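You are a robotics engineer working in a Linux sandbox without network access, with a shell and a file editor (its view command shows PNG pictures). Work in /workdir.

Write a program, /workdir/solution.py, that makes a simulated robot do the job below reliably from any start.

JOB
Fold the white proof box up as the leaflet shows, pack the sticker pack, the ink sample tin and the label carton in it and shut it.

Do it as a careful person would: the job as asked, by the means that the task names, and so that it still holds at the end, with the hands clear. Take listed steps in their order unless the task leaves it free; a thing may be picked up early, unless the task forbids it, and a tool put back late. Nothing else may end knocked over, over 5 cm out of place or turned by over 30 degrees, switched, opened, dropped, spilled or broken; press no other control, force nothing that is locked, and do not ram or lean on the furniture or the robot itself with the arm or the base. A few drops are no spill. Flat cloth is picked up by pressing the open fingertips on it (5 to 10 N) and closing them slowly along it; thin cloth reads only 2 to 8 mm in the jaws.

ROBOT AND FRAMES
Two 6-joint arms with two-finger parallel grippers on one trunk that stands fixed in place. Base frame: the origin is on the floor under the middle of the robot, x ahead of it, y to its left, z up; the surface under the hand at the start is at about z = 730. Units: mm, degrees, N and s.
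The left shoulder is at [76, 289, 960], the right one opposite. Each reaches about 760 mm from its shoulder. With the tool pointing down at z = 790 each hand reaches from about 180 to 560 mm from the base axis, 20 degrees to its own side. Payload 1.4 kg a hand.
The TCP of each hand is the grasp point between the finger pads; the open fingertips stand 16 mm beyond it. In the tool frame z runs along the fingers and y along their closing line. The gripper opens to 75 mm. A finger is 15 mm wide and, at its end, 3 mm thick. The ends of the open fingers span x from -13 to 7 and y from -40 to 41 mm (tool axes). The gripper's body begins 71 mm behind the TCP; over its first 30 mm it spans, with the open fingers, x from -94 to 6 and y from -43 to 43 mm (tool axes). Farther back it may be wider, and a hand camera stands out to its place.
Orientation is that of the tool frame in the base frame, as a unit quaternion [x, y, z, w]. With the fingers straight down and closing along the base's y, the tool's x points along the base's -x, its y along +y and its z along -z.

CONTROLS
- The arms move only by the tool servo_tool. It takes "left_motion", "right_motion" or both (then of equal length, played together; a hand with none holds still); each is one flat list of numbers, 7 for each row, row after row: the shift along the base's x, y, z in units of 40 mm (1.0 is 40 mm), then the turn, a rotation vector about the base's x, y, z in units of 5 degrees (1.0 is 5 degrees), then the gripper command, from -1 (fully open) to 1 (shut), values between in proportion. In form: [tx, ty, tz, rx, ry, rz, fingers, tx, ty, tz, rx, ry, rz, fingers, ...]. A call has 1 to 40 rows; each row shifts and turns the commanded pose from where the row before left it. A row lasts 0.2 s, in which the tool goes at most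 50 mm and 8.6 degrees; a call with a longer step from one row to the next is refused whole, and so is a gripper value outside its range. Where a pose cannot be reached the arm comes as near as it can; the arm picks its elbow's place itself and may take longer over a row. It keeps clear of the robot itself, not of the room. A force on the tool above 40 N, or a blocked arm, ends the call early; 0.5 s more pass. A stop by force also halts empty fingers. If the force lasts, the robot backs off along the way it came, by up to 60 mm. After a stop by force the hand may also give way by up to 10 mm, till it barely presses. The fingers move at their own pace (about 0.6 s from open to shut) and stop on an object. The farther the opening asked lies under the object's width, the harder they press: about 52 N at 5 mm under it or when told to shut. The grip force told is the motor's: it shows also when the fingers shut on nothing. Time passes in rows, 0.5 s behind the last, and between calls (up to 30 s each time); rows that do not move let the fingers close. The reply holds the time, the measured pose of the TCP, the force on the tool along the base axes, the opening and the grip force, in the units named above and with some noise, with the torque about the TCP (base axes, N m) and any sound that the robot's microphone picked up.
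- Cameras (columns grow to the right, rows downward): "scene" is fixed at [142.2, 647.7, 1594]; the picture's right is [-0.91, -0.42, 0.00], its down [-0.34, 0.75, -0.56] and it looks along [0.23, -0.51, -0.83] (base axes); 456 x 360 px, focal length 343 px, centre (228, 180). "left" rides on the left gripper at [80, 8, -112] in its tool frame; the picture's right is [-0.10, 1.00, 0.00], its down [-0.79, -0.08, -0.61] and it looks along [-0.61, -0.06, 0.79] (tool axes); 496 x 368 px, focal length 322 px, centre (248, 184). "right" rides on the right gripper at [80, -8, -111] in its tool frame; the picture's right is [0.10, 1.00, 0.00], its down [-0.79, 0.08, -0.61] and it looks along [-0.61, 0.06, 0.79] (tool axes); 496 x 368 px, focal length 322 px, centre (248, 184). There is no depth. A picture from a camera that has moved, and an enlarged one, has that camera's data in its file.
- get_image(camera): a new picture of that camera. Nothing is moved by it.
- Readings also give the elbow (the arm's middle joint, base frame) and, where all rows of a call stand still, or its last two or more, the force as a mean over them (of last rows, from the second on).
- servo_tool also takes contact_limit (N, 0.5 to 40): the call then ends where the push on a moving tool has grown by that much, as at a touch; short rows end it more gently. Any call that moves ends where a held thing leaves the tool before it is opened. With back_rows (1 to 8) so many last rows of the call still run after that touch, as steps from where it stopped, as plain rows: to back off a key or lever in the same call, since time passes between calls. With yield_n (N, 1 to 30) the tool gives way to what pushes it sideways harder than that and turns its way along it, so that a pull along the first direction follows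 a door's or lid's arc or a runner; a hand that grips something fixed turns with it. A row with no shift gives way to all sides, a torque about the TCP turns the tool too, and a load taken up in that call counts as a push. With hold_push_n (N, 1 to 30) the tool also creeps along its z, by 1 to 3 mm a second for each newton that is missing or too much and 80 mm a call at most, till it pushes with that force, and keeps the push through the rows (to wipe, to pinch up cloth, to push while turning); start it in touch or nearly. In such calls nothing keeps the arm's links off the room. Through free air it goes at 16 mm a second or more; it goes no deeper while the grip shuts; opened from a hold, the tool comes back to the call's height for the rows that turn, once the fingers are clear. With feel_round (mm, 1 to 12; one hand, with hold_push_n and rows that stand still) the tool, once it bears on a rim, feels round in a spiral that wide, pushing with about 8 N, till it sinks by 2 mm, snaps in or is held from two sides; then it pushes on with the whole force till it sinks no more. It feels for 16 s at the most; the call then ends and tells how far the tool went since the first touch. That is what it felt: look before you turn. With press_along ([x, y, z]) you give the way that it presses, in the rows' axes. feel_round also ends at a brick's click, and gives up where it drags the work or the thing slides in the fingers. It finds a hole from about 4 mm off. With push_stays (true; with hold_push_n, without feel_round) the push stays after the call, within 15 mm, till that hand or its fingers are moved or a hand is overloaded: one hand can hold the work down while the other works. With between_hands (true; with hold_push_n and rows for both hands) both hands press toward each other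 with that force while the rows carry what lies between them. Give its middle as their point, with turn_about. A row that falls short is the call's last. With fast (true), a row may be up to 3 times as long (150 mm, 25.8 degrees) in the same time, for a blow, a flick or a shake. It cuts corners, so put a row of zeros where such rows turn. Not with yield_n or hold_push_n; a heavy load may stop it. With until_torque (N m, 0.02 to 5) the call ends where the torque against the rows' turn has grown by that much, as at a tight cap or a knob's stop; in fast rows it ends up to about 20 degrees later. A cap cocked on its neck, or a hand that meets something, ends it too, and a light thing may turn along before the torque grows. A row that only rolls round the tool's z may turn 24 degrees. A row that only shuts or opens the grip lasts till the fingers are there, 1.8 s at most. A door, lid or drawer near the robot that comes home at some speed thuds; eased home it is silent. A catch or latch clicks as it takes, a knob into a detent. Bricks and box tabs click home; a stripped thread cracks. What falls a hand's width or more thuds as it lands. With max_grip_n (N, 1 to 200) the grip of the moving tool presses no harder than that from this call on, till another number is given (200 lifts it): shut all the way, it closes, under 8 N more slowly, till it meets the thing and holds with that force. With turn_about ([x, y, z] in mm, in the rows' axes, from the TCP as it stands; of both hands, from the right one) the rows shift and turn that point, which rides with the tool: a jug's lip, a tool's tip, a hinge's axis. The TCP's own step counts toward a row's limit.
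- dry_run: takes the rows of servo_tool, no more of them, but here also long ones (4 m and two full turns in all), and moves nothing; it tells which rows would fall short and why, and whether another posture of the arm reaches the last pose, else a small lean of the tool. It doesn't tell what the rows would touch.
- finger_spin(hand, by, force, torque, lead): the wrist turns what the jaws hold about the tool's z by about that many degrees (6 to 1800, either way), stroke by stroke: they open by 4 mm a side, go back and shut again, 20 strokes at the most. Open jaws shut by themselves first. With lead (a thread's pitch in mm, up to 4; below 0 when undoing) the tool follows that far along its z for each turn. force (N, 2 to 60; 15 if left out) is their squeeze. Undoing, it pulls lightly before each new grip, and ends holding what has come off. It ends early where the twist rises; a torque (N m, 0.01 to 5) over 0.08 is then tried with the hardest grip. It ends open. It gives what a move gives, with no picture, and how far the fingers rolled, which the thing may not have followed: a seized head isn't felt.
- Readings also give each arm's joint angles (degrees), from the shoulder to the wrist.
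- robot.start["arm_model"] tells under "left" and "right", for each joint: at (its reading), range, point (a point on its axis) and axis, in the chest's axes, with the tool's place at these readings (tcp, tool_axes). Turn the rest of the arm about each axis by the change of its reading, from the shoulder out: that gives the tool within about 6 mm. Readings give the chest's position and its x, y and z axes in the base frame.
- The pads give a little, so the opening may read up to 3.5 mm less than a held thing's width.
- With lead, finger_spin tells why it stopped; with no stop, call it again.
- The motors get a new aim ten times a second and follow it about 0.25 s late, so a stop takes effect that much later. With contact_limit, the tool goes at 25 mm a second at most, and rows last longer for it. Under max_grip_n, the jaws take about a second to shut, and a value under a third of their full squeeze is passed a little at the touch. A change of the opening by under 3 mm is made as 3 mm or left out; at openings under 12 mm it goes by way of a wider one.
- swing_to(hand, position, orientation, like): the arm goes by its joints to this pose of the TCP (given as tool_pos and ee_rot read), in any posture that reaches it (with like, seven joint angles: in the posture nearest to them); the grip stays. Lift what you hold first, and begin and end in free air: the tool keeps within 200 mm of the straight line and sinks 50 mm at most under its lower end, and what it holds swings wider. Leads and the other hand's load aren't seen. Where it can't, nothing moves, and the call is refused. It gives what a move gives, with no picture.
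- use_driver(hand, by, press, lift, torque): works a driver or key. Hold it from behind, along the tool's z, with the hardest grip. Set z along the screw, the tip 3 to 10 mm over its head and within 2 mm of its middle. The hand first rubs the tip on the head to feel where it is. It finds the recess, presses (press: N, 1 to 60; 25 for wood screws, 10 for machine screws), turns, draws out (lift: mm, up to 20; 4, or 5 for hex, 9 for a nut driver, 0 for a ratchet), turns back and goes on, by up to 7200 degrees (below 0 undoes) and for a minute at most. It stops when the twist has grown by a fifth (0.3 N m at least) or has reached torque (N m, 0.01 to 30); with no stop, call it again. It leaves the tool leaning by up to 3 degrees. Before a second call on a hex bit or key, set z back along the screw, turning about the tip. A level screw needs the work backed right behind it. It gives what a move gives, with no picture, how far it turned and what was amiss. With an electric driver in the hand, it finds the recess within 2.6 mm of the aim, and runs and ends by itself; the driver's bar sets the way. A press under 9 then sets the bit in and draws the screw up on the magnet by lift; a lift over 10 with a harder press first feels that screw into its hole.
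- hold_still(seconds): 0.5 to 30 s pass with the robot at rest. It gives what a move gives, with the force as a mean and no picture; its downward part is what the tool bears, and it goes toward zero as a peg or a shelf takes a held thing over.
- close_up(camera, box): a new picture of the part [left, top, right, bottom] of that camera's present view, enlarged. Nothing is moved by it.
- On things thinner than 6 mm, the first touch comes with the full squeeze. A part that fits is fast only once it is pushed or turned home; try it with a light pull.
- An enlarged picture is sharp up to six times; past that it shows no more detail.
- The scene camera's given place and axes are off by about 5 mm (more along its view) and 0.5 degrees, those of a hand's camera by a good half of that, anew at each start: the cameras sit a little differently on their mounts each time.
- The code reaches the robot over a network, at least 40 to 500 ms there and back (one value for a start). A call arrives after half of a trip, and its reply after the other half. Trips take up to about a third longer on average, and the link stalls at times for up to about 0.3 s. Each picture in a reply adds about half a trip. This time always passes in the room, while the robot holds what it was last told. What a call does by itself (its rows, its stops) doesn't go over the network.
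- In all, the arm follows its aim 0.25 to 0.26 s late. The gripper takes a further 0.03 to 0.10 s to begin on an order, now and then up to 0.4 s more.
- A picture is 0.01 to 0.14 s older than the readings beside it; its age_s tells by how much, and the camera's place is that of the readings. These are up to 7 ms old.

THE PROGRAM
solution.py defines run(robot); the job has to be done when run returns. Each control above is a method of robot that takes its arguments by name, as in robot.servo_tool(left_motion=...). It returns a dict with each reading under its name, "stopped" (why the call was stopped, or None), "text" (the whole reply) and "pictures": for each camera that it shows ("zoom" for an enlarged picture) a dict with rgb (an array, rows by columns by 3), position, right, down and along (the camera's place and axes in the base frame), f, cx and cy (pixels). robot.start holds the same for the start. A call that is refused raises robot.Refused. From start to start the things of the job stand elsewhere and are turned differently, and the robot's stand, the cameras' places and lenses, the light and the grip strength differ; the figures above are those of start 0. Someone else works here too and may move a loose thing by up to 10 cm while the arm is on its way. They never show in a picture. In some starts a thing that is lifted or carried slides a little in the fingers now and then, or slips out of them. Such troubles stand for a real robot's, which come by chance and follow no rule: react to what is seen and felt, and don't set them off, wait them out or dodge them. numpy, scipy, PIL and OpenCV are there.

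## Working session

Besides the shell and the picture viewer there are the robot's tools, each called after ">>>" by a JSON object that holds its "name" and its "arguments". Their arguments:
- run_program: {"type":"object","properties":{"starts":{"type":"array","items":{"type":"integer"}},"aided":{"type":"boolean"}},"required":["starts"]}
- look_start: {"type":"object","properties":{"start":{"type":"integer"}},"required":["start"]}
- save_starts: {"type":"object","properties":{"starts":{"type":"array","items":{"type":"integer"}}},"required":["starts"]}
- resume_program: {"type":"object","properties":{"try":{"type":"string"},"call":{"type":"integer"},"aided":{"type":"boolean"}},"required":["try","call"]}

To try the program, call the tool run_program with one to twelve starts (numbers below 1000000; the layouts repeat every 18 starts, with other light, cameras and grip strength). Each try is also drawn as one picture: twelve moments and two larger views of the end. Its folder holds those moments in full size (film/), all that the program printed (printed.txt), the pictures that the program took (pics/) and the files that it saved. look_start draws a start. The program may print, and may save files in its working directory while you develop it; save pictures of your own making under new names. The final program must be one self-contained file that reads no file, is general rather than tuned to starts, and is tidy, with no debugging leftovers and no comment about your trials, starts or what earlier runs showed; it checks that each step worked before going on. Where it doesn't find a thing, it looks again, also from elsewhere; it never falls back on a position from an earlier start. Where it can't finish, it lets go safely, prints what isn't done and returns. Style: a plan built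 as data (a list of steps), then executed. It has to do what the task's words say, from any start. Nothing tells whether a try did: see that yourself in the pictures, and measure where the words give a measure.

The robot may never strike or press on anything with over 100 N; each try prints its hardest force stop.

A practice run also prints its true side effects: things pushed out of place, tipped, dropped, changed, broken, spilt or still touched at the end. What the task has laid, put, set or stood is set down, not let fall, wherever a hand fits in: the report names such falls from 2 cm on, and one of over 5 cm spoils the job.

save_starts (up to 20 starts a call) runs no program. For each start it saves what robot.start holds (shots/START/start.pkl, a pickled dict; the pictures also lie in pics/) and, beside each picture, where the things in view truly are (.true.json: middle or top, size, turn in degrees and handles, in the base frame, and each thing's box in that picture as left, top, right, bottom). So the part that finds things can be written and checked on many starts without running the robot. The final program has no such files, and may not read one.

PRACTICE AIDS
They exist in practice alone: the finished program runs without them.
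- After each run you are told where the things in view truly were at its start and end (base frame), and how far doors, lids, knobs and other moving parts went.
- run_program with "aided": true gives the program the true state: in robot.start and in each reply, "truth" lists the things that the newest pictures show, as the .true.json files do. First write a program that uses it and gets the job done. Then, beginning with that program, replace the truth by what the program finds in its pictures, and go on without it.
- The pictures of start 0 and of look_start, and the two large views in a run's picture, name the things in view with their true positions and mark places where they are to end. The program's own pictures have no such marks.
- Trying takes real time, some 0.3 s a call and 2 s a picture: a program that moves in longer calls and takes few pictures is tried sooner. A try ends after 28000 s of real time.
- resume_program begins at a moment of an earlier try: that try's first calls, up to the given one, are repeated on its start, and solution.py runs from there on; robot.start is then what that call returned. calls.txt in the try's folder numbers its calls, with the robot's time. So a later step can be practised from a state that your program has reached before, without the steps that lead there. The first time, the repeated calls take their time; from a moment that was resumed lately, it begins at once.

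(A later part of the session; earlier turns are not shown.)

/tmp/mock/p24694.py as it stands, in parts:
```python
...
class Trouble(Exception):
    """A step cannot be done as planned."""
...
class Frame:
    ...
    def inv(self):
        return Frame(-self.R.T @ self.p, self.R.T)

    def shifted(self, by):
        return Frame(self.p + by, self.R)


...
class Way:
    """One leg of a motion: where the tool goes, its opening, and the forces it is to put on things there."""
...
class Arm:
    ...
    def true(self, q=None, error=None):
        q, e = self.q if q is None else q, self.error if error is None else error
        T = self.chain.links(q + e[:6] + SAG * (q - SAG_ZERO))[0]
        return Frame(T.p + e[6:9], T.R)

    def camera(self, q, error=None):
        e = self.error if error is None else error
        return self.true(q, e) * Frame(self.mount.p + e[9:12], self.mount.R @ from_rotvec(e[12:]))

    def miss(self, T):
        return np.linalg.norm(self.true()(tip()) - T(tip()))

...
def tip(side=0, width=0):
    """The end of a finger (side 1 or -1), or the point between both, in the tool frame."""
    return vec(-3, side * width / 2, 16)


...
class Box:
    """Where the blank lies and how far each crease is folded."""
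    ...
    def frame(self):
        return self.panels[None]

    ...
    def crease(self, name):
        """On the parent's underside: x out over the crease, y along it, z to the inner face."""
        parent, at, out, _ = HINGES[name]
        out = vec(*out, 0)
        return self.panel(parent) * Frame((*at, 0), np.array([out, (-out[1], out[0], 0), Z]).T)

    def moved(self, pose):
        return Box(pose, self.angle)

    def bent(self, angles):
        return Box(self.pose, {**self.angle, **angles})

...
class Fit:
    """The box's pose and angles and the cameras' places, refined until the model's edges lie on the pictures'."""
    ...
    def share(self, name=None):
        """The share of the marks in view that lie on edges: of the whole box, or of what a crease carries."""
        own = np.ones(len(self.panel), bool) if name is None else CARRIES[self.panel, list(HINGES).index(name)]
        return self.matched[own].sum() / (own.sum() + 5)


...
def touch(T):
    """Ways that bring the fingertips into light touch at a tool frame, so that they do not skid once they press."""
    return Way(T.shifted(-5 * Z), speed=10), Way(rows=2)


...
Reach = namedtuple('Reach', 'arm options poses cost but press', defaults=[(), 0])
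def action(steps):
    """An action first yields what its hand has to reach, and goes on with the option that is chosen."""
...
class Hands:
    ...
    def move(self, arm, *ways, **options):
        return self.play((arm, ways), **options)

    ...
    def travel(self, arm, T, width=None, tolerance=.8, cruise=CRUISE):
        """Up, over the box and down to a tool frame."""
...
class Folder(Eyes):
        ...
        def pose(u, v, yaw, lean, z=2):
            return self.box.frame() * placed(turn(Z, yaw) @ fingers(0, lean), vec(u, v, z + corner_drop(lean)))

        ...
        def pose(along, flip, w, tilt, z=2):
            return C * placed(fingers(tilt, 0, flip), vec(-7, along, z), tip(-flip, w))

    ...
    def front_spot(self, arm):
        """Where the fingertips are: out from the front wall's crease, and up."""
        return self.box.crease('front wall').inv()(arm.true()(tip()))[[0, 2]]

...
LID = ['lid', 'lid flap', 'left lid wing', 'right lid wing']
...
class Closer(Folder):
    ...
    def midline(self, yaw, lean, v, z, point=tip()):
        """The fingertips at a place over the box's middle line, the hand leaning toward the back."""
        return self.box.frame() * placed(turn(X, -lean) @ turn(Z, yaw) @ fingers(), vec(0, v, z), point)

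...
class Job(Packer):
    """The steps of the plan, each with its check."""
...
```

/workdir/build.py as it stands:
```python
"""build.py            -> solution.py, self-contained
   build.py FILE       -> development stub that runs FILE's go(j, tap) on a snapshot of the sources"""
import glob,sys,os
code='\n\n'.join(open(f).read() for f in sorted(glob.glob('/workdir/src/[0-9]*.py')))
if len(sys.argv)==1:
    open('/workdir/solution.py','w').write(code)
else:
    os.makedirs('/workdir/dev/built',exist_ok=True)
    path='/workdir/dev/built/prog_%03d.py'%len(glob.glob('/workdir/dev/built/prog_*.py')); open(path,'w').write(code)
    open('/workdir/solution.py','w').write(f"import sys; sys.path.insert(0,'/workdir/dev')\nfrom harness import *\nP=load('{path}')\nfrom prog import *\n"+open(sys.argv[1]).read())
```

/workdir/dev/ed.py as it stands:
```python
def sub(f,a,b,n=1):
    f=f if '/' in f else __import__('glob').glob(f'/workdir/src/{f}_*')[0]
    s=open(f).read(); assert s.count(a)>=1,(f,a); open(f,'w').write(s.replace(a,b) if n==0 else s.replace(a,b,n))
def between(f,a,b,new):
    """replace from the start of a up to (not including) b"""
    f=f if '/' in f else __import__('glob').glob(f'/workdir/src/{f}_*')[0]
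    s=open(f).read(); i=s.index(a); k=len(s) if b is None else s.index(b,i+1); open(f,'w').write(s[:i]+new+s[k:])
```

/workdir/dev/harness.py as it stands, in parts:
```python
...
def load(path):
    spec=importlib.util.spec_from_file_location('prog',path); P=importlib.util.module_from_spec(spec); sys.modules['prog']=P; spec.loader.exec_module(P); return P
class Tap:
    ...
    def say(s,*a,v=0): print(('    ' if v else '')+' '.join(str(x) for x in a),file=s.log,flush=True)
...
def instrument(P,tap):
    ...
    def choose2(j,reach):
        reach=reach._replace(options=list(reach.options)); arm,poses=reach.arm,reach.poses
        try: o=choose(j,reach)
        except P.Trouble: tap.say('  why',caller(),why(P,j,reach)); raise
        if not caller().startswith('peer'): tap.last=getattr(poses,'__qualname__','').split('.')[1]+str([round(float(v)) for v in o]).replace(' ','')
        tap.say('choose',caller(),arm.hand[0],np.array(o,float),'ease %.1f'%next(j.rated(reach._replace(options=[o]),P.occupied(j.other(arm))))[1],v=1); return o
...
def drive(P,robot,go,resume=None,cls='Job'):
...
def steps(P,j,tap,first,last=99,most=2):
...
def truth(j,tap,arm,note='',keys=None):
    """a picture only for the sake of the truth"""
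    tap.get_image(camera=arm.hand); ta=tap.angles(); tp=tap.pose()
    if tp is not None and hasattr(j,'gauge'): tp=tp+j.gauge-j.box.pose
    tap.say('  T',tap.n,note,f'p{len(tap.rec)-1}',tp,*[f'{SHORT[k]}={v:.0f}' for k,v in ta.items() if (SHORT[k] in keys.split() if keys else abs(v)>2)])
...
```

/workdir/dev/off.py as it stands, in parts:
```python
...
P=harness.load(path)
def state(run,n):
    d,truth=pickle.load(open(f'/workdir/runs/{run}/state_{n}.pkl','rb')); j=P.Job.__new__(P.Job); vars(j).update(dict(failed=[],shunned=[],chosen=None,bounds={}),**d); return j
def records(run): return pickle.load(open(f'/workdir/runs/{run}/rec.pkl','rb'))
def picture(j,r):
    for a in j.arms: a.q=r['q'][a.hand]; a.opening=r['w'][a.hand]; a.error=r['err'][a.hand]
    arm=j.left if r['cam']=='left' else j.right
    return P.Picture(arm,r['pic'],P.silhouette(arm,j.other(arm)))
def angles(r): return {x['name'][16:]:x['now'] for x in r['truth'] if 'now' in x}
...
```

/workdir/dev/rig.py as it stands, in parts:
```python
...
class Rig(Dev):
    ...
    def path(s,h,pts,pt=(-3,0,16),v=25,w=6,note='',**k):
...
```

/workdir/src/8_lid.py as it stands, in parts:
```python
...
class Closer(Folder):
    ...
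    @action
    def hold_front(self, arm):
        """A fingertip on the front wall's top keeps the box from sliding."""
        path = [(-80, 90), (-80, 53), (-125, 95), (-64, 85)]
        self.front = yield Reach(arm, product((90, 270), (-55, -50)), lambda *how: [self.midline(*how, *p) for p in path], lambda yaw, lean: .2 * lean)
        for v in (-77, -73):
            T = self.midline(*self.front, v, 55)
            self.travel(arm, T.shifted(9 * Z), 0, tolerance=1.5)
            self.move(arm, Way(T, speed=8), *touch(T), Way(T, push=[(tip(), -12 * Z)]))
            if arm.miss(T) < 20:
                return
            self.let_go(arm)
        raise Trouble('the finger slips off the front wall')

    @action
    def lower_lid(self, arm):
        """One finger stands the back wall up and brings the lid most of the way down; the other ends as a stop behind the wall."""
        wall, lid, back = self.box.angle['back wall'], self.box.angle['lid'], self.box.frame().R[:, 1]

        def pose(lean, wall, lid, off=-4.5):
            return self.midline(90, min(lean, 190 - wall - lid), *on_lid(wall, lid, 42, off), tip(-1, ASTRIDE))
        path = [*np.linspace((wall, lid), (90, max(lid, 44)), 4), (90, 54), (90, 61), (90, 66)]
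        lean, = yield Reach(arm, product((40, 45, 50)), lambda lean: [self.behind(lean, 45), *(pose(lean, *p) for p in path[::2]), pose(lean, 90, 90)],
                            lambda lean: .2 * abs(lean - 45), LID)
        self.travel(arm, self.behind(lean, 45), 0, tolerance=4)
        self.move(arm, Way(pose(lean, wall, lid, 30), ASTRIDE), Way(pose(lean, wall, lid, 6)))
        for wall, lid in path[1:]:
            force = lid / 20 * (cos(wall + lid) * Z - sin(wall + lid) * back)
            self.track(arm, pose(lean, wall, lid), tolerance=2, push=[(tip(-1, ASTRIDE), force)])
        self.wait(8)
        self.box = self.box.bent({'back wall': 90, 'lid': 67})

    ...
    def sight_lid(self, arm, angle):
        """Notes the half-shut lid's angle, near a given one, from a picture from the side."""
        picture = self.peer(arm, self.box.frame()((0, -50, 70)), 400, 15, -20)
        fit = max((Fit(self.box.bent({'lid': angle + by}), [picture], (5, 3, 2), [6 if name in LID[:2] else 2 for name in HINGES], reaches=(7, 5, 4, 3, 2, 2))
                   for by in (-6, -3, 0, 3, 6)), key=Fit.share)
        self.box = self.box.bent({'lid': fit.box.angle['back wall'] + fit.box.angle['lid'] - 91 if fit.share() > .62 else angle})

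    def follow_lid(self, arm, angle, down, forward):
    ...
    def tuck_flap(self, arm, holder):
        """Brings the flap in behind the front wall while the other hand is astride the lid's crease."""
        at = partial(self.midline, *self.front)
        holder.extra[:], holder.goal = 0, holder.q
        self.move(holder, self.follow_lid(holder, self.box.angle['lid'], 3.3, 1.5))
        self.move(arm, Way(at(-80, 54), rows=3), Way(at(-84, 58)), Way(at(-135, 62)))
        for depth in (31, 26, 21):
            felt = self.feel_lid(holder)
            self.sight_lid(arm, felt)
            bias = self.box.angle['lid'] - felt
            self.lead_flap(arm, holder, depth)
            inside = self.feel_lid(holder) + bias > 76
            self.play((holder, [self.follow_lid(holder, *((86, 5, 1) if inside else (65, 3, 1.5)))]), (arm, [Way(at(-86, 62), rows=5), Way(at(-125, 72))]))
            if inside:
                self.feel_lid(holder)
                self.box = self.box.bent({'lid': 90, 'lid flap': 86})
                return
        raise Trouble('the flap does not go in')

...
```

View /tmp/p.png

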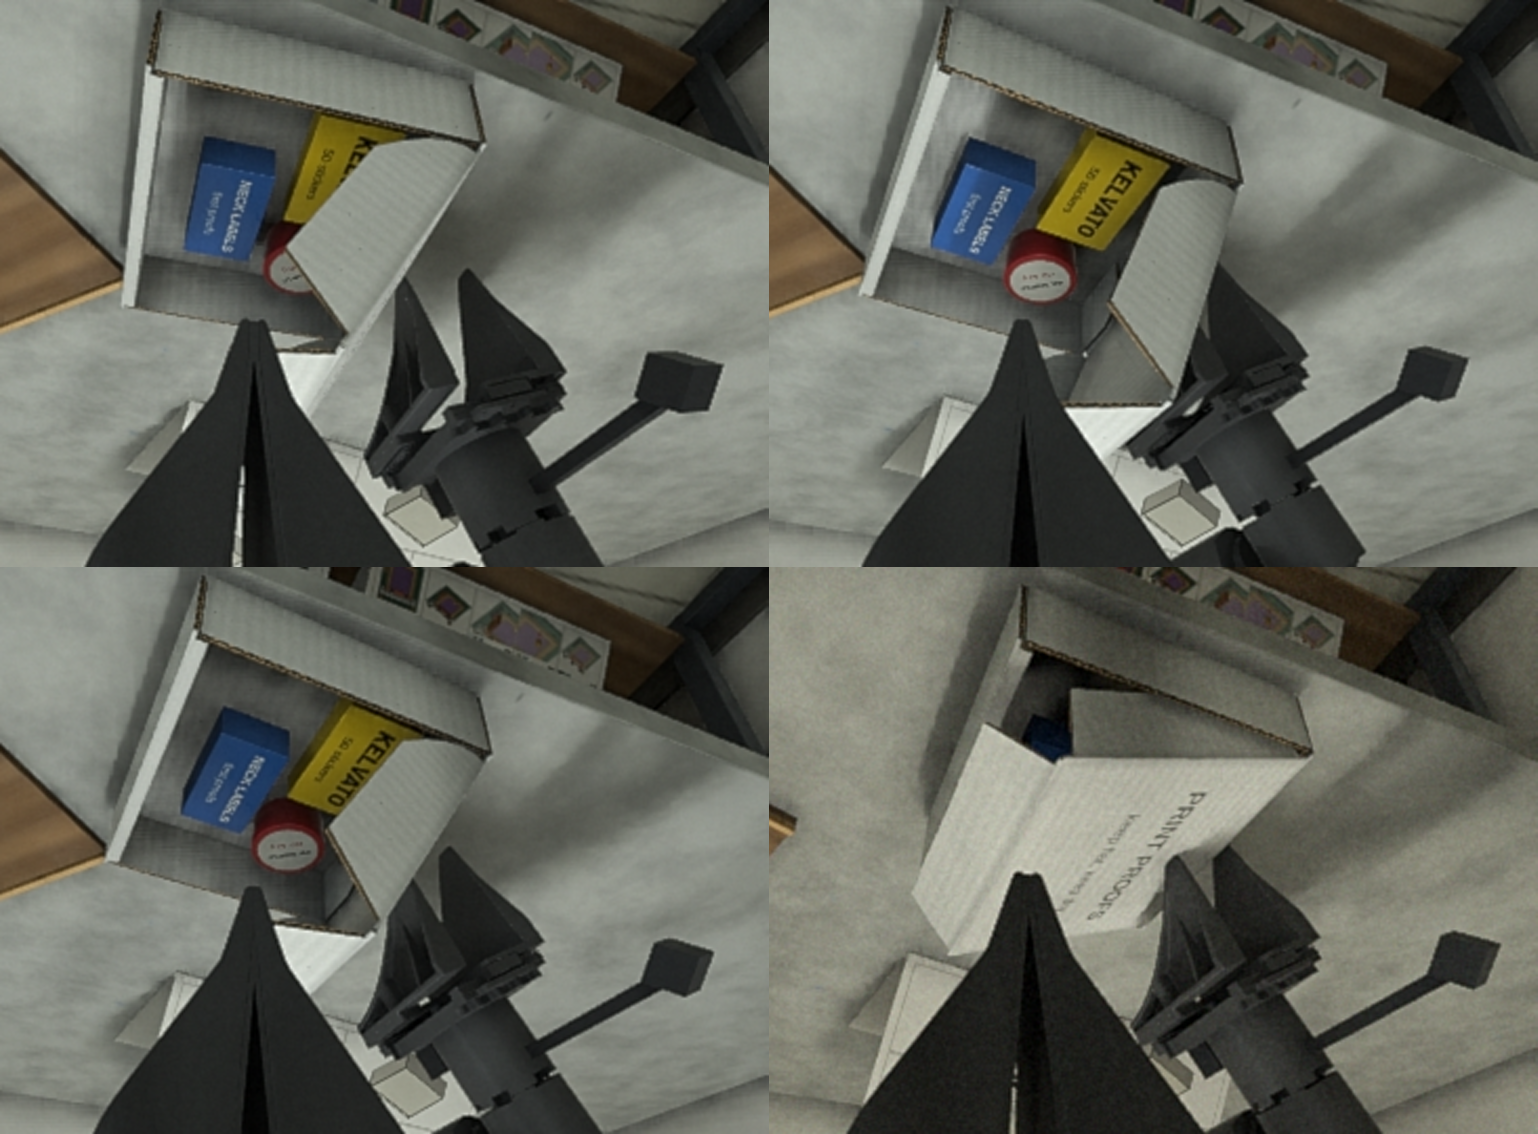

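```bash
cd /workdir; python3 - <<'EOF'
import cv2,numpy as np,glob,os
fs=[f'/workdir/runs/109_start129/pics/{n}_right.png' for n in (1065,1100)]
ims=[cv2.resize(cv2.imread(f)[0:270,130:496],None,fx=2.1,fy=2.1,interpolation=cv2.INTER_CUBIC) for f in fs]
cv2.imwrite('/tmp/p.png',np.hstack(ims))
EOF
awk '$4=="get_image" && $1>1080{printf "%s ", $1}' runs/109_start129/calls.txt; echo; sed -n 1,4p runs/109_start129/calls.txt | cut -c1-200; cat src/2_arms.py | sed -n '60,174p'
```

```text
1111 1115 1120 1124 1135 1139 1143 1175 1228 1232 1236 1241 1245 1255 1259 1263 1306 1346 1350 1355 1359 1370 1374 1378 1414 1464 1468 
1 10.2 s servo_tool
2 10.4 s dry_run
3 12.6 s servo_tool
4 13.7 s hold_still
    def __init__(self, tool=None, width=None, push=(), twist=(0, 0, 0), rows=None, speed=25, by_joints=False):
        self.twist = 1000 * np.array(twist, float)
        self.tool, self.width, self.push, self.rows, self.speed, self.by_joints = tool, width, push, rows, speed, by_joints


class Arm:
    """One arm: its true pose from the readings, and rows that make up for its soft, sticky joints."""

    def __init__(self, start, hand):
        self.hand, self.chain = hand, Chain(start, hand)
        self.error = np.zeros(15)       # joint offsets, shift of the foot, shift and turn of the camera; learnt from pictures
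        self.read(start)
        p = start['pictures'][hand]
        axes = Rot.from_matrix(np.array([p['right'], p['down'], p['along']]).T).as_matrix()
        self.mount = self.told.inv() * Frame(p['position'], axes)
        self.width = self.opening
        self.resync()

    def read(self, reply):
        h = self.hand
        self.q = np.array(reply[h + '_joint angles'])[JOINTS]
        self.told = Frame(reply[h + '_tool_pos'], Rot.from_quat(reply[h + '_ee_rot']).as_matrix())
        self.opening, self.force = reply[h + '_gripper_width'], np.array(reply[h + '_contact_force'])
        self.torque, self.squeeze = np.array(reply[h + '_wrist_torque']), reply[h + '_gripper_force']

    def resync(self, lost=False):
        """After a stop the robot's aim is about where the tool stands."""
        self.command, self.goal, self.wrench = self.told, self.q.copy(), np.zeros(6)
        self.slide, self.extra, self.lost, self.push = np.zeros(6), np.zeros(6), lost, ()

    def lose(self, aim, rows):
        """After a row that fell short the robot's aim lies somewhere near that row's end."""
        self.resync(True)
        for row in np.array(rows):
            aim = Frame(aim.p + 40 * row[:3], from_rotvec(5 * row[3:6]) @ aim.R)
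        self.command = aim

    def true(self, q=None, error=None):
        q, e = self.q if q is None else q, self.error if error is None else error
        T = self.chain.links(q + e[:6] + SAG * (q - SAG_ZERO))[0]
        return Frame(T.p + e[6:9], T.R)

    def camera(self, q, error=None):
        e = self.error if error is None else error
        return self.true(q, e) * Frame(self.mount.p + e[9:12], self.mount.R @ from_rotvec(e[12:]))

    def miss(self, T):
        return np.linalg.norm(self.true()(tip()) - T(tip()))

    def solve(self, T):
        q, _ = self.chain.solve(Frame(T.p - self.error[6:9], T.R))
        q = (q - self.error[:6] + SAG * SAG_ZERO) / (1 + SAG)
        return q, min(_, (q - self.chain.range[:, 0]).min(), (self.chain.range[:, 1] - q).min())

    def rows(self, ways):
        out, before = [], dict(vars(self))
        for way in ways:
            q0, T0, w0 = self.goal, self.true(self.goal), self.wrench
            T1 = T0 if way.tool is None else way.tool
            q1, w1 = self.solve(T1)[0], np.r_[0, 0, 0, way.twist]
            for at, force in way.push:
                w1 += np.r_[force, np.cross(T1.R @ at, force)]
            swing = rotvec(T1.R @ T0.R.T)
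            n = way.rows or int(np.ceil(max(1, np.linalg.norm(T1.p - T0.p) / way.speed, np.linalg.norm(swing) / min(7.5, way.speed / 4),
                                            np.linalg.norm((w1 - w0)[:3]) / 4)))
            self.width, self.push = self.width if way.width is None else way.width, way.push
            for f in np.arange(1, n + 1) / n:
                q, margin = (q0 + f * (q1 - q0), 9) if way.by_joints else self.solve(
                    Frame(T0.p + f * (T1.p - T0.p), from_rotvec(f * swing) @ T0.R))
                if margin < -10:
                    vars(self).update(before)
                    raise OutOfReach(f'the {self.hand} hand does not reach')
                out += self.step(q, w0 + f * (w1 - w0))
        return out

    def load(self, q, wrench):
        """How far each joint's aim has to lie ahead for a force and torque, and how far the tool's aim then does."""
        T, P, turns = self.chain.links(q)
        A = self.chain.turned_axes(turns)
        load = (np.cross(A, T.p - P) @ wrench[:3] + A @ wrench[3:]) / 1000 / STIFFNESS
        lead = np.linalg.norm(load @ np.cross(A, T.p - P))
        return np.degrees(load) * min(1, MOST_LEAD / (1e-9 + lead)), lead

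    def within_limits(self, q):
        return np.clip(q, *(self.chain.range + (.5, -.5)).T)

    def pressing(self, q, force):
        """The joints' aim for a downward force."""
        return self.within_limits(q + self.load(q, vec(0, 0, -force, 0, 0, 0))[0])

    def step(self, q, wrench):
        load = self.load(q, wrench)[0]
        pressing = (np.abs(load) > 1) & (np.abs(q - self.goal) < .6)
        self.slide = np.where(pressing, np.sign(load), np.clip(self.slide + (q - self.goal) / .15, -1, 1))
        self.goal, self.wrench = q, wrench
        T = self.chain.links(self.within_limits(q + self.extra + FRICTION * self.slide + load))[0]
        shift, swing = T.p - self.command.p, rotvec(T.R @ self.command.R.T)
        n = int(np.ceil(max(1, np.linalg.norm(shift) / 49, np.linalg.norm(swing) / 8.4)))
        self.command = T
        return [[*shift / 40 / n, *swing / 5 / n, float(np.clip(1 - self.width / 37.5, -1, 1))]] * n

    def insist(self, gain=.8):
        """Under a load that is not known well: aim farther by what the joints still miss."""
        most = np.degrees(vec(5, 9, 7, 3, 3, 2) / STIFFNESS)
        self.extra = np.clip(self.extra + gain * (self.goal - self.q), -most, most)


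def tip(side=0, width=0):
    """The end of a finger (side 1 or -1), or the point between both, in the tool frame."""
    return vec(-3, side * width / 2, 16)


def placed(R, at, point=tip()):
    """The tool frame with axes R that has its given point at a place."""
    return Frame(at - R @ point, R)
```

View /tmp/p.png

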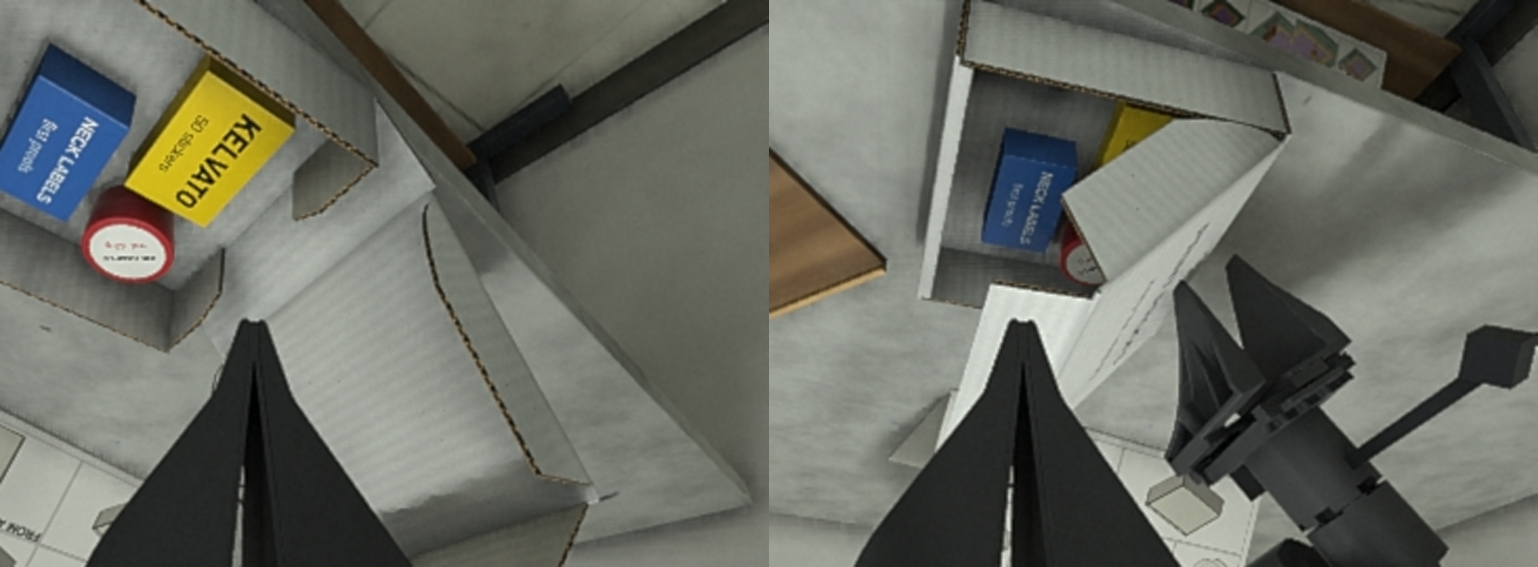

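```bash
cd /workdir; sed -n '120,140p' dev/harness.py; cat dev/off.py | head -40; sed -n '/^class Fit/,/^def search_pose/p' src/4a_vision.py | head -90
```

```text
    if tp is not None and hasattr(j,'gauge'): tp=tp+j.gauge-j.box.pose
    tap.say('  T',tap.n,note,f'p{len(tap.rec)-1}',tp,*[f'{SHORT[k]}={v:.0f}' for k,v in ta.items() if (SHORT[k] in keys.split() if keys else abs(v)>2)])
EARS_DONE=[('080_start0',793),('080_start6',971),('080_start10',1011),('080_start11',669),('080_start13',791),('080_start16',750)]
"""import in a script: P = current sources, state(run,n) -> Job without a robot"""
import sys,os,glob,pickle,numpy as np
sys.path.insert(0,'/workdir/dev'); import harness
from harness import SHORT
os.makedirs('/tmp/mock',exist_ok=True)
code='\n\n'.join(open(f).read() for f in sorted(glob.glob('/workdir/src/[0-9]*.py'))); path=f'/tmp/mock/p{os.getpid()}.py'; open(path,'w').write(code)
P=harness.load(path)
def state(run,n):
    d,truth=pickle.load(open(f'/workdir/runs/{run}/state_{n}.pkl','rb')); j=P.Job.__new__(P.Job); vars(j).update(dict(failed=[],shunned=[],chosen=None,bounds={}),**d); return j
def records(run): return pickle.load(open(f'/workdir/runs/{run}/rec.pkl','rb'))
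def picture(j,r):
    for a in j.arms: a.q=r['q'][a.hand]; a.opening=r['w'][a.hand]; a.error=r['err'][a.hand]
    arm=j.left if r['cam']=='left' else j.right
    return P.Picture(arm,r['pic'],P.silhouette(arm,j.other(arm)))
def angles(r): return {x['name'][16:]:x['now'] for x in r['truth'] if 'now' in x}
def overlay(box,pic,camera=None,k=1.5):
    import cv2
    old=pic.camera
    if camera is not None: pic.camera=camera
    im=cv2.resize(np.ascontiguousarray(pic.rgb[:,:,::-1]),None,fx=k,fy=k,interpolation=cv2.INTER_CUBIC)
    Q,T,panel,signed=P.marks(box,pic)
    for p in pic.pixels(Q): cv2.circle(im,tuple(np.int32(np.clip((p+.5)*k,-99,9999))),1,(0,0,255),-1)
    pic.camera=old; return im
def sheet(ims,c=2):
    import cv2
    while len(ims)%c: ims.append(ims[0]*0)
    cv2.imwrite('/tmp/p.png',np.vstack([np.hstack(ims[i:i+c]) for i in range(0,len(ims),c)]))
class Fit:
    """The box's pose and angles and the cameras' places, refined until the model's edges lie on the pictures'."""

    def __init__(self, box, pictures, pose=(8, 8, 3), angles=0, camera=(1.2, .25), reaches=(5, 4, 3, 2, 2)):
        self.box, self.pictures = box.moved(box.pose), pictures
        cameras, size = [picture.camera for picture in pictures], 3 + len(HINGES)
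        prior = np.r_[pose, np.broadcast_to(angles, len(HINGES)), np.tile(np.repeat(camera, 3), len(pictures))].clip(1e-3) ** -2.
        x = np.zeros(len(prior))
        for reach in reaches:
            self.rows = [self.equations(picture, reach) for picture in pictures]
            J = np.concatenate([np.c_[Jb, np.kron(np.eye(len(pictures))[i], Jc)] for i, (Jb, Jc, *_) in enumerate(self.rows)])
            offset, plain, self.panel = (np.concatenate([row[k] for row in self.rows]) for k in (2, 3, 4))
            step = np.zeros_like(x)
            for _ in range(4):
                weight = .5 * plain / (1 + ((offset - J @ step) / (.3 * reach)) ** 2) ** 2
                H = J.T @ (J * weight[:, None]) + np.diag(prior)
                step = np.linalg.solve(H, J.T @ (weight * offset) - prior * x)
            x += step
            self.box = box.moved(box.pose + x[:3]).bent({name: box.angle[name] + a for name, a in zip(HINGES, x[3:size])})
            for picture, C, d in zip(pictures, cameras, x[size:].reshape(-1, 6)):
                picture.camera = C * Frame(d[:3], from_rotvec(d[3:]))
        self.matched = plain * (np.abs(offset - J @ step) < 1.2)
        self.information, self.doubt = H[-6:, -6:], np.sqrt(np.diag(np.linalg.inv(H)))
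        self.cameras = [picture.camera for picture in pictures]
        for picture, C in zip(pictures, cameras):
            picture.camera = C

    def equations(self, picture, reach):
        """How each mark's pixel moves with the box and with the camera, where its edge is seen, how plainly, and its panel."""
        P, T, panel, signed = marks(self.box, picture)
        seen = picture.shows(P)
        if not seen.any():
            return np.zeros((0, 3 + len(HINGES))), np.zeros((0, 6)), np.zeros(0), np.zeros(0), np.zeros(0, int)
        P, T, panel, signed = P[seen], T[seen], panel[seen], signed[seen]
        n, offset, plain = picture.match(P, T, signed, reach)
        d = (P - picture.camera.p) @ picture.camera.R
        local = picture.f * np.c_[n, -(n * d[:, :2]).sum(1) / d[:, 2]] / d[:, 2:]
        g = local @ picture.camera.R.T
        creases = [self.box.crease(name) for name in HINGES]
        turns = np.array([(np.cross(-C.R[:, 1], P - C(MID * Z)) * g).sum(1) for C in creases]).T * CARRIES[panel]
        yaw = (np.cross(Z, P - self.box.frame().p) * g).sum(1)
        return np.c_[g[:, :2], np.radians(np.c_[yaw, turns])], -np.c_[local, np.radians(np.cross(d, local))], offset, plain, panel

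    def share(self, name=None):
        """The share of the marks in view that lie on edges: of the whole box, or of what a crease carries."""
        own = np.ones(len(self.panel), bool) if name is None else CARRIES[self.panel, list(HINGES).index(name)]
        return self.matched[own].sum() / (own.sum() + 5)


def sight(box, picture, span, swing, step):
    """Looks for the flat blank with a camera whose place is only roughly known; None if it is not there."""
    fits = [Fit(box.moved(pose), [picture], pose=(0, 0, 0), camera=(15, 3), reaches=(12, 9, 7, 5, 4, 3, 2, 2))
            for pose in search_pose(box, [picture], span, swing, step, keep=6)]
    best = max(fits, key=lambda fit: fit.matched.sum() * fit.share())
    return best if best.share() > .6 and best.matched.sum() > 50 else None


ERROR_SIZES = vec(.5, .7, .7, 4, 4, 4, 15, 8, 8, 3, 3, 2, .3, .3, .3)


def calibrate(arms, pose, sightings):
    """Sets the arms' errors so that all sightings agree on one pose of the blank, and returns that pose."""
    slack = np.diag(np.repeat((.35, .08), 3) ** 2)
    weights = [np.linalg.cholesky(np.linalg.inv(np.linalg.inv(fit.information) + slack)).T for fit in sightings]
    seen = [fit.box.frame().inv() * fit.cameras[0] for fit in sightings]

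    def misfit(x):
        errors, blank, out = x[3:].reshape(len(arms), -1), planar(*x[:3]), []
        for fit, W, C in zip(sightings, weights, seen):
            picture = fit.pictures[0]
            D = (blank * C).inv() * picture.arm.camera(picture.q, errors[arms.index(picture.arm)])
            r = W @ np.r_[D.p, np.degrees((D.R - D.R.T)[[2, 0, 1], [1, 2, 0]] / 2)]
            out.append(r / (1 + r @ r / 16) ** .25)
        return np.r_[np.concatenate(out), (errors / ERROR_SIZES).ravel()]
    x = least_squares(misfit, np.r_[pose, np.concatenate([arm.error for arm in arms])], x_scale=np.r_[9, 9, 2, np.tile(ERROR_SIZES, len(arms))], max_nfev=12).x
    for arm, error in zip(arms, x[3:].reshape(len(arms), -1)):
        arm.error = error
    return x[:3]
```

```bash
cd /workdir; cat > /tmp/t.py <<'EOF'
import sys; sys.path.insert(0,'/workdir/dev')
from off import *
for run in sorted(glob.glob('/workdir/runs/105_*')):
    run=os.path.basename(run); R=records(run); st=sorted(int(f.split('_')[-1][:-4]) for f in glob.glob(f'/workdir/runs/{run}/state_*'))
    if not st: continue
    j=state(run,st[-1])
    for r in R:
        if r['cam']=='right' and r['angle']['back wall']==90 and r['angle']['lid'] in(67,65) and 40<r['w']['left']<48:
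            pic=picture(j,r)
            if pic.camera.p[2]<950: continue
            box=P.Box(r['pose'],r['angle']); out=[]
            for dv,lid in((0,65),(20,40),(10,55)):
                b=box.moved((*box.frame()((0,dv,0))[:2],box.pose[2]))
                fit=max((P.Fit(b.bent({'lid':lid+by}),[pic],(5,3,2),[6 if n in P.LID[:2] else 2 for n in P.HINGES],reaches=(7,5,4,3,2,2)) for by in(-6,-3,0,3,6)),key=P.Fit.share)
                out.append('%.2f/%.2f'%(fit.share(),fit.share('lid')))
                if not dv: out+=['lid%.0f'%(fit.box.angle['lid']+fit.box.angle['back wall']-91),fit.box.pose-box.pose]
            a=angles(r); print(run,r['n'],*out,'true',a.get('lid'),a.get('back wall'))
EOF
python3 /tmp/t.py
```

```text
105_start48 1087 0.76/0.90 lid69 [ 1.3  0.8 -0.2] 0.35/0.19 0.36/0.20 true 68.6 90.6
105_start49 1182 0.75/0.84 lid65 [ 1.8 -0.8 -0.1] 0.32/0.17 0.37/0.29 true 64.7 90.6
105_start50 1093 0.73/0.87 lid66 [1.5 0.4 0.1] 0.28/0.17 0.34/0.13 true 65.2 90.5
105_start51 1317 0.51/0.45 lid62 [ 3.2 -3.6 -0.9] 0.32/0.14 0.34/0.11 true 58.2 90.5
105_start51 1353 0.31/0.18 lid60 [ 2.   1.5 -3. ] 0.26/0.15 0.29/0.20 true 38.9 83.4
105_start51 1390 0.12/0.21 lid66 [-1.2 -0.2  1.3] 0.08/0.07 0.13/0.22 true 39.2 73.1
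105_start51 1480 0.60/0.62 lid68 [-0.9 -0.2 -0.6] 0.35/0.15 0.44/0.25 true 66.4 90.5
105_start52 1112 0.73/0.84 lid66 [ 0.9 -0.7 -0.2] 0.34/0.20 0.39/0.32 true 65.5 90.6
105_start53 1048 0.75/0.81 lid67 [ 0.7  0.2 -0.2] 0.39/0.36 0.40/0.26 true 65.7 90.8
105_start55 1207 0.69/0.82 lid66 [2.4 0.2 0. ] 0.36/0.18 0.38/0.21 true 65.6 90.7
105_start56 1113 0.64/0.72 lid63 [ 2.9 -0.1  0.3] 0.24/0.18 0.42/0.33 true 62.2 90.6
105_start59 1126 0.78/0.84 lid65 [ 1.3  0.4 -0. ] 0.40/0.15 0.41/0.16 true 64.2 90.8
105_start65 981 0.71/0.83 lid63 [-0.   0.5  0.2] 0.36/0.18 0.53/0.23 true 62.4 90.7
```

```bash
cd /workdir; cat > /tmp/e.py <<'EOF'
import sys; sys.path.insert(0,'/workdir/dev')
from ed import *
between('8','''    @action
    def hold_front''','''    @action
    def lower_lid''','''    @action
    def hold_front(self, arm):
        """One fingertip on the front wall's top and the other as a stop before that wall keep the box from sliding."""
        path = [(-84, 90), (-84, 45), (-125, 95), (-64, 85)]
        self.front = yield Reach(arm, product((90, 270), (-55, -50)), lambda *how: [self.midline(*how, *p) for p in path], lambda yaw, lean: .2 * lean)
        at = partial(self.midline, *self.front)
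        for v in (-85, -79):
            self.travel(arm, at(v - 8, 53), 22, tolerance=1.5)
            self.move(arm, Way(at(v, 50), speed=4), *touch(at(v, 45)), Way(at(v, 45), push=[(tip(), -12 * Z)]), max_grip_n=45)
            if arm.miss(at(v, 45)) < 20:
                return
            self.let_go(arm)
        raise Trouble('the finger slips off the front wall')

''')
sub('8','''        self.box = self.box.bent({'lid': fit.box.angle['back wall'] + fit.box.angle['lid'] - 91 if fit.share() > .62 else angle})
''','''        if fit.share('lid') < .38:
            raise Trouble('the lid has not come down')
        self.box = self.box.bent({'lid': fit.box.angle['back wall'] + fit.box.angle['lid'] - 91 if fit.share() > .58 else angle})
''')
sub('8','''        self.move(arm, Way(at(-80, 54), rows=3), Way(at(-84, 58)), Way(at(-135, 62)))
''','''        if not self.move(arm, Way(None, rows=3), Way(at(-90, 51)), Way(at(-135, 58))):
            self.move(arm, Way(at(-135, 58)))
''')
EOF
python3 /tmp/e.py; cat > dev/x_all2.py <<'EOF'
def run(robot): drive(P,robot,go)
def old_hold(self, arm):
    path = [(-80, 90), (-80, 53), (-125, 95), (-64, 85)]
    self.front = yield Reach(arm, product((90, 270), (-55, -50)), lambda *how: [self.midline(*how, *p) for p in path], lambda yaw, lean: .2 * lean)
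    for v in (-77, -73):
        T = self.midline(*self.front, v, 55)
        self.travel(arm, T.shifted(9 * Z), 0, tolerance=1.5)
        self.move(arm, Way(T, speed=8), *touch(T), Way(T, push=[(tip(), -12 * Z)]))
        if arm.miss(T) < 20:
            return
        self.let_go(arm)
old_hold.__qualname__='Closer.hold_front'
def go(j,tap):
    settle,let_go,spot,wait,hold,lower,sight_lid=Job.settle,Job.let_go,Job.spot_item,Job.wait,Job.hold_front,Job.lower_lid,Job.sight_lid
    first=tap.truth['white proof box']['middle'] if 'white proof box' in tap.truth else (0,0)
    def where(j):
        B=j.box.frame().inv(); l,r=j.arms
        return f"{B(l.true()(tip(-1,l.opening)))[1:]}{B(l.true()(tip(1,l.opening)))[1:]} R{B(r.true()(tip()))[1:]} w{r.opening} lid{j.box.angle['lid']:.0f}"
    def settle2(j,arm,*p,**k):
        settle(j,arm,*p,**k)
        if k.get('gain')==.5 and sys._getframe(2).f_code.co_name=='roll_front':
            C=j.box.crease('front wall').inv(); T=arm.true(); a,b=sorted((C(T(tip(s,arm.opening)))[[0,2]] for s in(1,-1)),key=lambda p:p[0])
            truth(j,tap,j.right,f'{a}{b} m{arm.miss(p[0]):.0f}','FW WT IW LS LFE')
        if k.get('gain')==.6 or sys._getframe(2).f_code.co_name=='lower_lid' and sys._getframe(1).f_code.co_name=='track': truth(j,tap,j.right,where(j),'BW LID FL')
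    def let_go2(j,arm,*p):
        if sys._getframe(1).f_code.co_name in('lock_front','press_top') and arm is j.left and j.box.angle['front wall']>30: truth(j,tap,j.right,f'w{j.right.opening} z{j.front_spot(j.right)[1]:.0f} c{j.sounds.count("click")}','FW WT IW LS')
        let_go(j,arm,*p)
    def spot2(j,name,*p):
        r=spot(j,name,*p); t=tap.truth.get(name) if name in tap.fresh else None
        c=None if t is None else np.array(t.get('middle',t.get('centre')))[:2]+j.gauge[:2]
        if r: tap.say('  spot',tap.n,name[:5],r,j.items[name],'' if c is None else f'err{j.items[name][:2]-c} in{j.box.frame().inv()((*c,0))[:2]}')
        return r
    def wait2(j,s):
        wait(j,s)
        if sys._getframe(1).f_code.co_name in('swing_lid','lower_lid'): truth(j,tap,j.right,where(j),'BW LID FL')
    count=[0]
    def hold2(j,arm):
        count[0]+=1; box=j.box; off=0
        if count[0]==1 and abs(first[0]-504)<2: tap.say('  OLD HOLD'); action(old_hold)(j,arm)
        else:
            if count[0]==1: off=(-5,0,5)[int(first[0])%3]
            j.box=box.moved((*box.frame()((0,off,0))[:2],box.pose[2])); hold(j,arm); j.box=box
        truth(j,tap,j.right,f'HOLD off{off} {j.front} '+where(j),'BW LID FL')
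    hold2.reach=hold.reach
    def sight2(j,arm,angle):
        try: sight_lid(j,arm,angle)
        finally: truth(j,tap,j.right,f'SIGHT felt{angle:.0f} '+where(j),'BW LID FL')
    Job.wait,Job.hold_front,Job.sight_lid=wait2,hold2,sight2
    Job.settle,Job.let_go,Job.spot_item=settle2,let_go2,spot2
    steps(P,j,tap,0)
EOF
sed -i "s/tap.last=getattr(poses,'__qualname__','').split('.')\[1\]/tap.last=getattr(poses,'__qualname__','').split('.')[1][:12]/" dev/harness.py
python3 build.py dev/x_all2.py; (python3 dev/offline.py 3 0 & python3 dev/offline.py 11 16; wait) | sed 's/edge.*swing_lid//'; python3 - <<'EOF'
import pickle
s=pickle.load(open('/workdir/runs/105_start49/start.pkl','rb')); print([ (t['name'],t.get('middle')) for t in s['truth']][:3])
EOF
```

```text
11 (40,) transfer(0,-20,0,0) transfer(60,-30,0,0) transfer(0,-20,0,0) hold_fron lower_lid press_lid 115s
16 (40,) transfer(0,-30,0,0) transfer(330,-30,0,0)!1 transfer(0,-40,0,0) hold_fron lower_lid press_lid 49s
Once more, since the left hand does not reach
3 (40,) transfer(0,-10,0,0) transfer(180,-20,8,0) transfer(180,-30,0,0) hold_fron lower_lid press_lid 169s
0 (40,) transfer(0,-20,0,0) transfer(0,-30,0,0) transfer(0,-20,0,0) hold_fron lower_lid press_lid 69s
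[('white proof box', None), ('sticker pack', None), ('white proof box inside', None)]
```

```bash
cd /workdir; python3 - <<'EOF'
import pickle
s=pickle.load(open('/workdir/runs/105_start49/start.pkl','rb')); print(s['truth'][0])
EOF
sed -i "s/first=tap.truth\['white proof box'\]\['middle'\]/first=tap.truth['white proof box']['centre']/" dev/x_all2.py; python3 build.py dev/x_all2.py; grep -n "first=" solution.py
```

```text
{'name': 'white proof box', 'centre': [362.0, 59.0, 731.0], 'size': [183.0, 173.0, 3.0], 'yaw': -11.0, 'tilt': 0, 'foot_top_z': [730.0, 733.0]}
19:    first=tap.truth['white proof box']['centre'] if 'white proof box' in tap.truth else (0,0)
```

>>> {"name": "run_program", "arguments": {"starts": [129,147,132,133,134,135,136,137,138,141,142,146], "aided": true}}

```text
start 129: the program ran to its end; ended at 2409 s after 1342 calls; force stops 0; side effects: none; picture: runs/110_start129/film.png
truly, at the start (base frame, mm): white proof box middle [504.0, 132.0, 731.0], turned -34.0 degrees; sticker pack middle [485.0, -334.0, 749.0], turned -37.0 degrees; white proof box inside top [505.0, 133.0, 733.0], turned -34.0 degrees; ink sample tin middle [546.0, -270.0, 753.0], turned -40.0 degrees; label carton middle [597.0, -196.0, 752.0], turned -44.0 degrees; white proof box left front ear middle [345.0, 103.0, 731.0], turned to -0.0 degrees (shut 90.0, open 0.0); white proof box inner wall middle [411.0, -8.0, 731.0], turned to 0.0 degrees (shut 90.0, open 0.0); white proof box wall top middle [426.0, 15.0, 731.0], turned to -0.0 degrees (shut 90.0, open 0.0); white proof box front wall middle [442.0, 38.0, 731.0], turned to -0.0 degrees (shut 90.0, open 0.0); white proof box left side middle [407.0, 196.0, 731.0], turned to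 0.0 degrees (shut 90.0, open 0.0); proofs board middle [545.0, -263.0, 737.0], turned -40.0 degrees; white proof box right front ear middle [539.0, -27.0, 731.0], turned to -0.0 degrees (shut 90.0, open 0.0); white proof box left back ear middle [469.0, 289.0, 731.0], turned to 0.0 degrees (shut 90.0, open 0.0); white proof box right side middle [601.0, 67.0, 731.0], turned to 0.0 degrees (shut 90.0, open 0.0); white proof box back wall middle [566.0, 225.0, 731.0], turned to -0.0 degrees (shut 90.0, open 0.0)
truly, at the end (base frame, mm): white proof box middle [413.0, -55.0, 731.0], turned 2.0 degrees; sticker pack middle [383.0, -17.0, 743.0], turned 2.0 degrees; white proof box inside top [413.0, -53.0, 733.0], turned 2.0 degrees; ink sample tin middle [468.0, -16.0, 747.0], turned -6.0 degrees; label carton middle [432.0, -77.0, 746.0], turned 2.0 degrees; white proof box left front ear middle [354.0, -140.0, 757.0], turned to 89.6 degrees (shut 90.0, open 0.0); white proof box wall top middle [416.0, -138.0, 782.0], turned to 84.3 degrees (shut 90.0, open 0.0); white proof box front wall middle [416.0, -142.0, 757.0], turned to 89.4 degrees (shut 90.0, open 0.0); white proof box inner wall middle [416.0, -135.0, 758.0], turned to 94.9 degrees (shut 90.0, open 0.0); white proof box left side middle [321.0, -58.0, 757.0], turned to 88.9 degrees (shut 90.0, open 0.0); proofs board middle [552.0, -273.0, 737.0], turned -44.0 degrees; white proof box lid flap middle [407.0, 122.0, 931.0], turned to 64.2 degrees (shut 90.0, open 0.0); white proof box right side middle [505.0, -52.0, 757.0], turned to 89.0 degrees (shut 90.0, open 0.0); white proof box left lid wing middle [318.0, 82.0, 852.0], turned to 77.4 degrees (shut 90.0, open 0.0); white proof box lid middle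 [408.0, 101.0, 841.0], turned to 20.1 degrees (shut 90.0, open 0.0); white proof box left back ear middle [347.0, 24.0, 757.0], turned to 93.7 degrees (shut 90.0, open 0.0)
truly, parts that move: white proof box left front ear turns from 90 (shut) to 0 (open) degrees: -0 at the start, -16.1 to 151 on the way, 89.6 at the end; white proof box inner wall turns from 90 (shut) to 0 (open) degrees: 0 at the start, 0 to 126.8 on the way, 94.9 at the end; white proof box wall top turns from 90 (shut) to 0 (open) degrees: -0 at the start, -0.2 to 85.1 on the way, 84.3 at the end; white proof box front wall turns from 90 (shut) to 0 (open) degrees: -0 at the start, -2.2 to 90.8 on the way, 89.4 at the end; white proof box left side turns from 90 (shut) to 0 (open) degrees: 0 at the start, 0 to 141.9 on the way, 88.9 at the end; white proof box right front ear turns from 90 (shut) to 0 (open) degrees: -0 at the start, -25.9 to 150.8 on the way, 89.6 at the end; white proof box left back ear turns from 90 (shut) to 0 (open) degrees: 0 at the start, -16 to 156.8 on the way, 93.7 at the end; white proof box right side turns from 90 (shut) to 0 (open) degrees: 0 at the start, 0 to 146.9 on the way, 89 at the end

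start 147: the program ran to its end; ended at 2219 s after 1134 calls; force stops 1, the hardest at 40 N; side effects: none; picture: runs/110_start147/film.png
truly, at the start (base frame, mm): white proof box middle [504.0, 132.0, 731.0], turned -34.0 degrees; sticker pack middle [485.0, -334.0, 749.0], turned -37.0 degrees; white proof box inside top [505.0, 133.0, 733.0], turned -34.0 degrees; ink sample tin middle [546.0, -270.0, 753.0], turned -40.0 degrees; label carton middle [597.0, -196.0, 752.0], turned -44.0 degrees; white proof box left front ear middle [345.0, 103.0, 731.0], turned to -0.0 degrees (shut 90.0, open 0.0); white proof box wall top middle [426.0, 15.0, 731.0], turned to -0.0 degrees (shut 90.0, open 0.0); white proof box inner wall middle [411.0, -8.0, 731.0], turned to 0.0 degrees (shut 90.0, open 0.0); white proof box front wall middle [442.0, 38.0, 731.0], turned to -0.0 degrees (shut 90.0, open 0.0); white proof box left side middle [407.0, 196.0, 731.0], turned to 0.0 degrees (shut 90.0, open 0.0); white proof box right front ear middle [539.0, -27.0, 731.0], turned to -0.0 degrees (shut 90.0, open 0.0); white proof box left back ear middle [469.0, 289.0, 731.0], turned to 0.0 degrees (shut 90.0, open 0.0); proofs board middle [545.0, -263.0, 737.0], turned -40.0 degrees; white proof box right side middle [601.0, 67.0, 731.0], turned to 0.0 degrees (shut 90.0, open 0.0); white proof box back wall middle [566.0, 225.0, 731.0], turned to -0.0 degrees (shut 90.0, open 0.0); white proof box right back ear middle [663.0, 160.0, 731.0], turned to 0.0 degrees (shut 90.0, open 0.0)
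truly, at the end (base frame, mm): white proof box middle [443.0, 38.0, 731.0], turned 8.0 degrees; white proof box inside top [443.0, 40.0, 733.0], turned 8.0 degrees; ink sample tin middle [485.0, 75.0, 747.0], turned 16.0 degrees; label carton middle [458.0, 10.0, 746.0], turned 8.0 degrees; proofs board middle [545.0, -263.0, 737.0], turned -40.0 degrees; white proof box wall top middle [455.0, -44.0, 782.0], turned to 88.4 degrees (shut 90.0, open 0.0); white proof box front wall middle [455.0, -48.0, 757.0], turned to 89.4 degrees (shut 90.0, open 0.0); white proof box inner wall middle [454.0, -41.0, 757.0], turned to 90.8 degrees (shut 90.0, open 0.0); white proof box left side middle [352.0, 25.0, 757.0], turned to 89.8 degrees (shut 90.0, open 0.0); white proof box left back ear middle [368.0, 111.0, 757.0], turned to 91.0 degrees (shut 90.0, open 0.0); white proof box back wall middle [431.0, 125.0, 757.0], turned to 88.7 degrees (shut 90.0, open 0.0); white proof box right back ear middle [494.0, 130.0, 757.0], turned to 89.5 degrees (shut 90.0, open 0.0); white proof box lid middle [442.0, 44.0, 778.0], turned to 93.6 degrees (shut 90.0, open 0.0)
truly, parts that move: white proof box left front ear turns from 90 (shut) to 0 (open) degrees: -0 at the start, -19.9 to 151.4 on the way, 89.6 at the end; white proof box wall top turns from 90 (shut) to 0 (open) degrees: -0 at the start, -0.2 to 89.6 on the way, 88.4 at the end; white proof box inner wall turns from 90 (shut) to 0 (open) degrees: 0 at the start, 0 to 123.2 on the way, 90.8 at the end; white proof box front wall turns from 90 (shut) to 0 (open) degrees: -0 at the start, -3.6 to 91.2 on the way, 89.4 at the end; white proof box left side turns from 90 (shut) to 0 (open) degrees: 0 at the start,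 0 to 142.9 on the way, 89.8 at the end; white proof box right front ear turns from 90 (shut) to 0 (open) degrees: -0 at the start, -27.3 to 146.5 on the way, 89.6 at the end; white proof box left back ear turns from 90 (shut) to 0 (open) degrees: 0 at the start, -19.9 to 157.3 on the way, 91 at the end; white proof box right side turns from 90 (shut) to 0 (open) degrees: 0 at the start, 0 to 147.4 on the way, 89.5 at the end

start 132: the program ran to its end; ended at 2221 s after 1074 calls; force stops 0; side effects: none; picture: runs/110_start132/film.png
truly, at the start (base frame, mm): white proof box middle [366.0, 137.0, 731.0], turned 0.0 degrees; sticker pack middle [417.0, -124.0, 749.0], turned -167.0 degrees; white proof box inside top [366.0, 138.0, 733.0], turned 0.0 degrees; ink sample tin middle [428.0, -211.0, 753.0], turned -170.0 degrees; label carton middle [453.0, -298.0, 752.0], turned -174.0 degrees; proofs board middle [434.0, -215.0, 737.0], turned -170.0 degrees; white proof box inner wall middle [366.0, -31.0, 731.0], turned to -0.0 degrees (shut 90.0, open 0.0); white proof box wall top middle [366.0, -3.0, 731.0], turned to -0.0 degrees (shut 90.0, open 0.0); white proof box front wall middle [366.0, 25.0, 731.0], turned to -0.0 degrees (shut 90.0, open 0.0); white proof box left side middle [250.0, 137.0, 731.0], turned to 0.0 degrees (shut 90.0, open 0.0); white proof box left front ear middle [250.0, 24.0, 731.0], turned to -0.0 degrees (shut 90.0, open 0.0); white proof box right front ear middle [483.0, 24.0, 731.0], turned to -0.0 degrees (shut 90.0, open 0.0); white proof box left back ear middle [250.0, 248.0, 731.0], turned to 0.0 degrees (shut 90.0, open 0.0); white proof box back wall middle [367.0, 249.0, 731.0], turned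 to -0.0 degrees (shut 90.0, open 0.0); white proof box right side middle [483.0, 137.0, 731.0], turned to 0.0 degrees (shut 90.0, open 0.0); white proof box left lid wing middle [260.0, 358.0, 731.0], turned to 0.0 degrees (shut 90.0, open 0.0)
truly, at the end (base frame, mm): white proof box middle [404.0, 89.0, 731.0], turned 16.0 degrees; sticker pack middle [362.0, 110.0, 743.0], turned -163.0 degrees; white proof box inside top [403.0, 91.0, 733.0], turned 16.0 degrees; ink sample tin middle [437.0, 130.0, 747.0], turned -151.0 degrees; label carton middle [418.0, 63.0, 746.0], turned -164.0 degrees; proofs board middle [434.0, -215.0, 737.0], turned -170.0 degrees; white proof box back wall middle [379.0, 173.0, 757.0], turned to 88.9 degrees (shut 90.0, open 0.0); white proof box left back ear middle [319.0, 151.0, 757.0], turned to 91.8 degrees (shut 90.0, open 0.0); white proof box right back ear middle [441.0, 187.0, 757.0], turned to 90.1 degrees (shut 90.0, open 0.0); white proof box left front ear middle [367.0, -8.0, 757.0], turned to 89.6 degrees (shut 90.0, open 0.0); white proof box wall top middle [427.0, 9.0, 781.0], turned to 91.6 degrees (shut 90.0, open 0.0); white proof box front wall middle [428.0, 6.0, 757.0], turned to 89.4 degrees (shut 90.0, open 0.0); white proof box inner wall middle [426.0, 13.0, 757.0], turned to 87.6 degrees (shut 90.0, open 0.0); white proof box lid middle [402.0, 95.0, 778.0], turned to 93.4 degrees (shut 90.0, open 0.0); white proof box left side middle [316.0, 64.0, 757.0], turned to 89.6 degrees (shut 90.0, open 0.0); white proof box right lid wing middle [487.0, 117.0, 759.0], turned to 87.9 degrees (shut 90.0, open 0.0)
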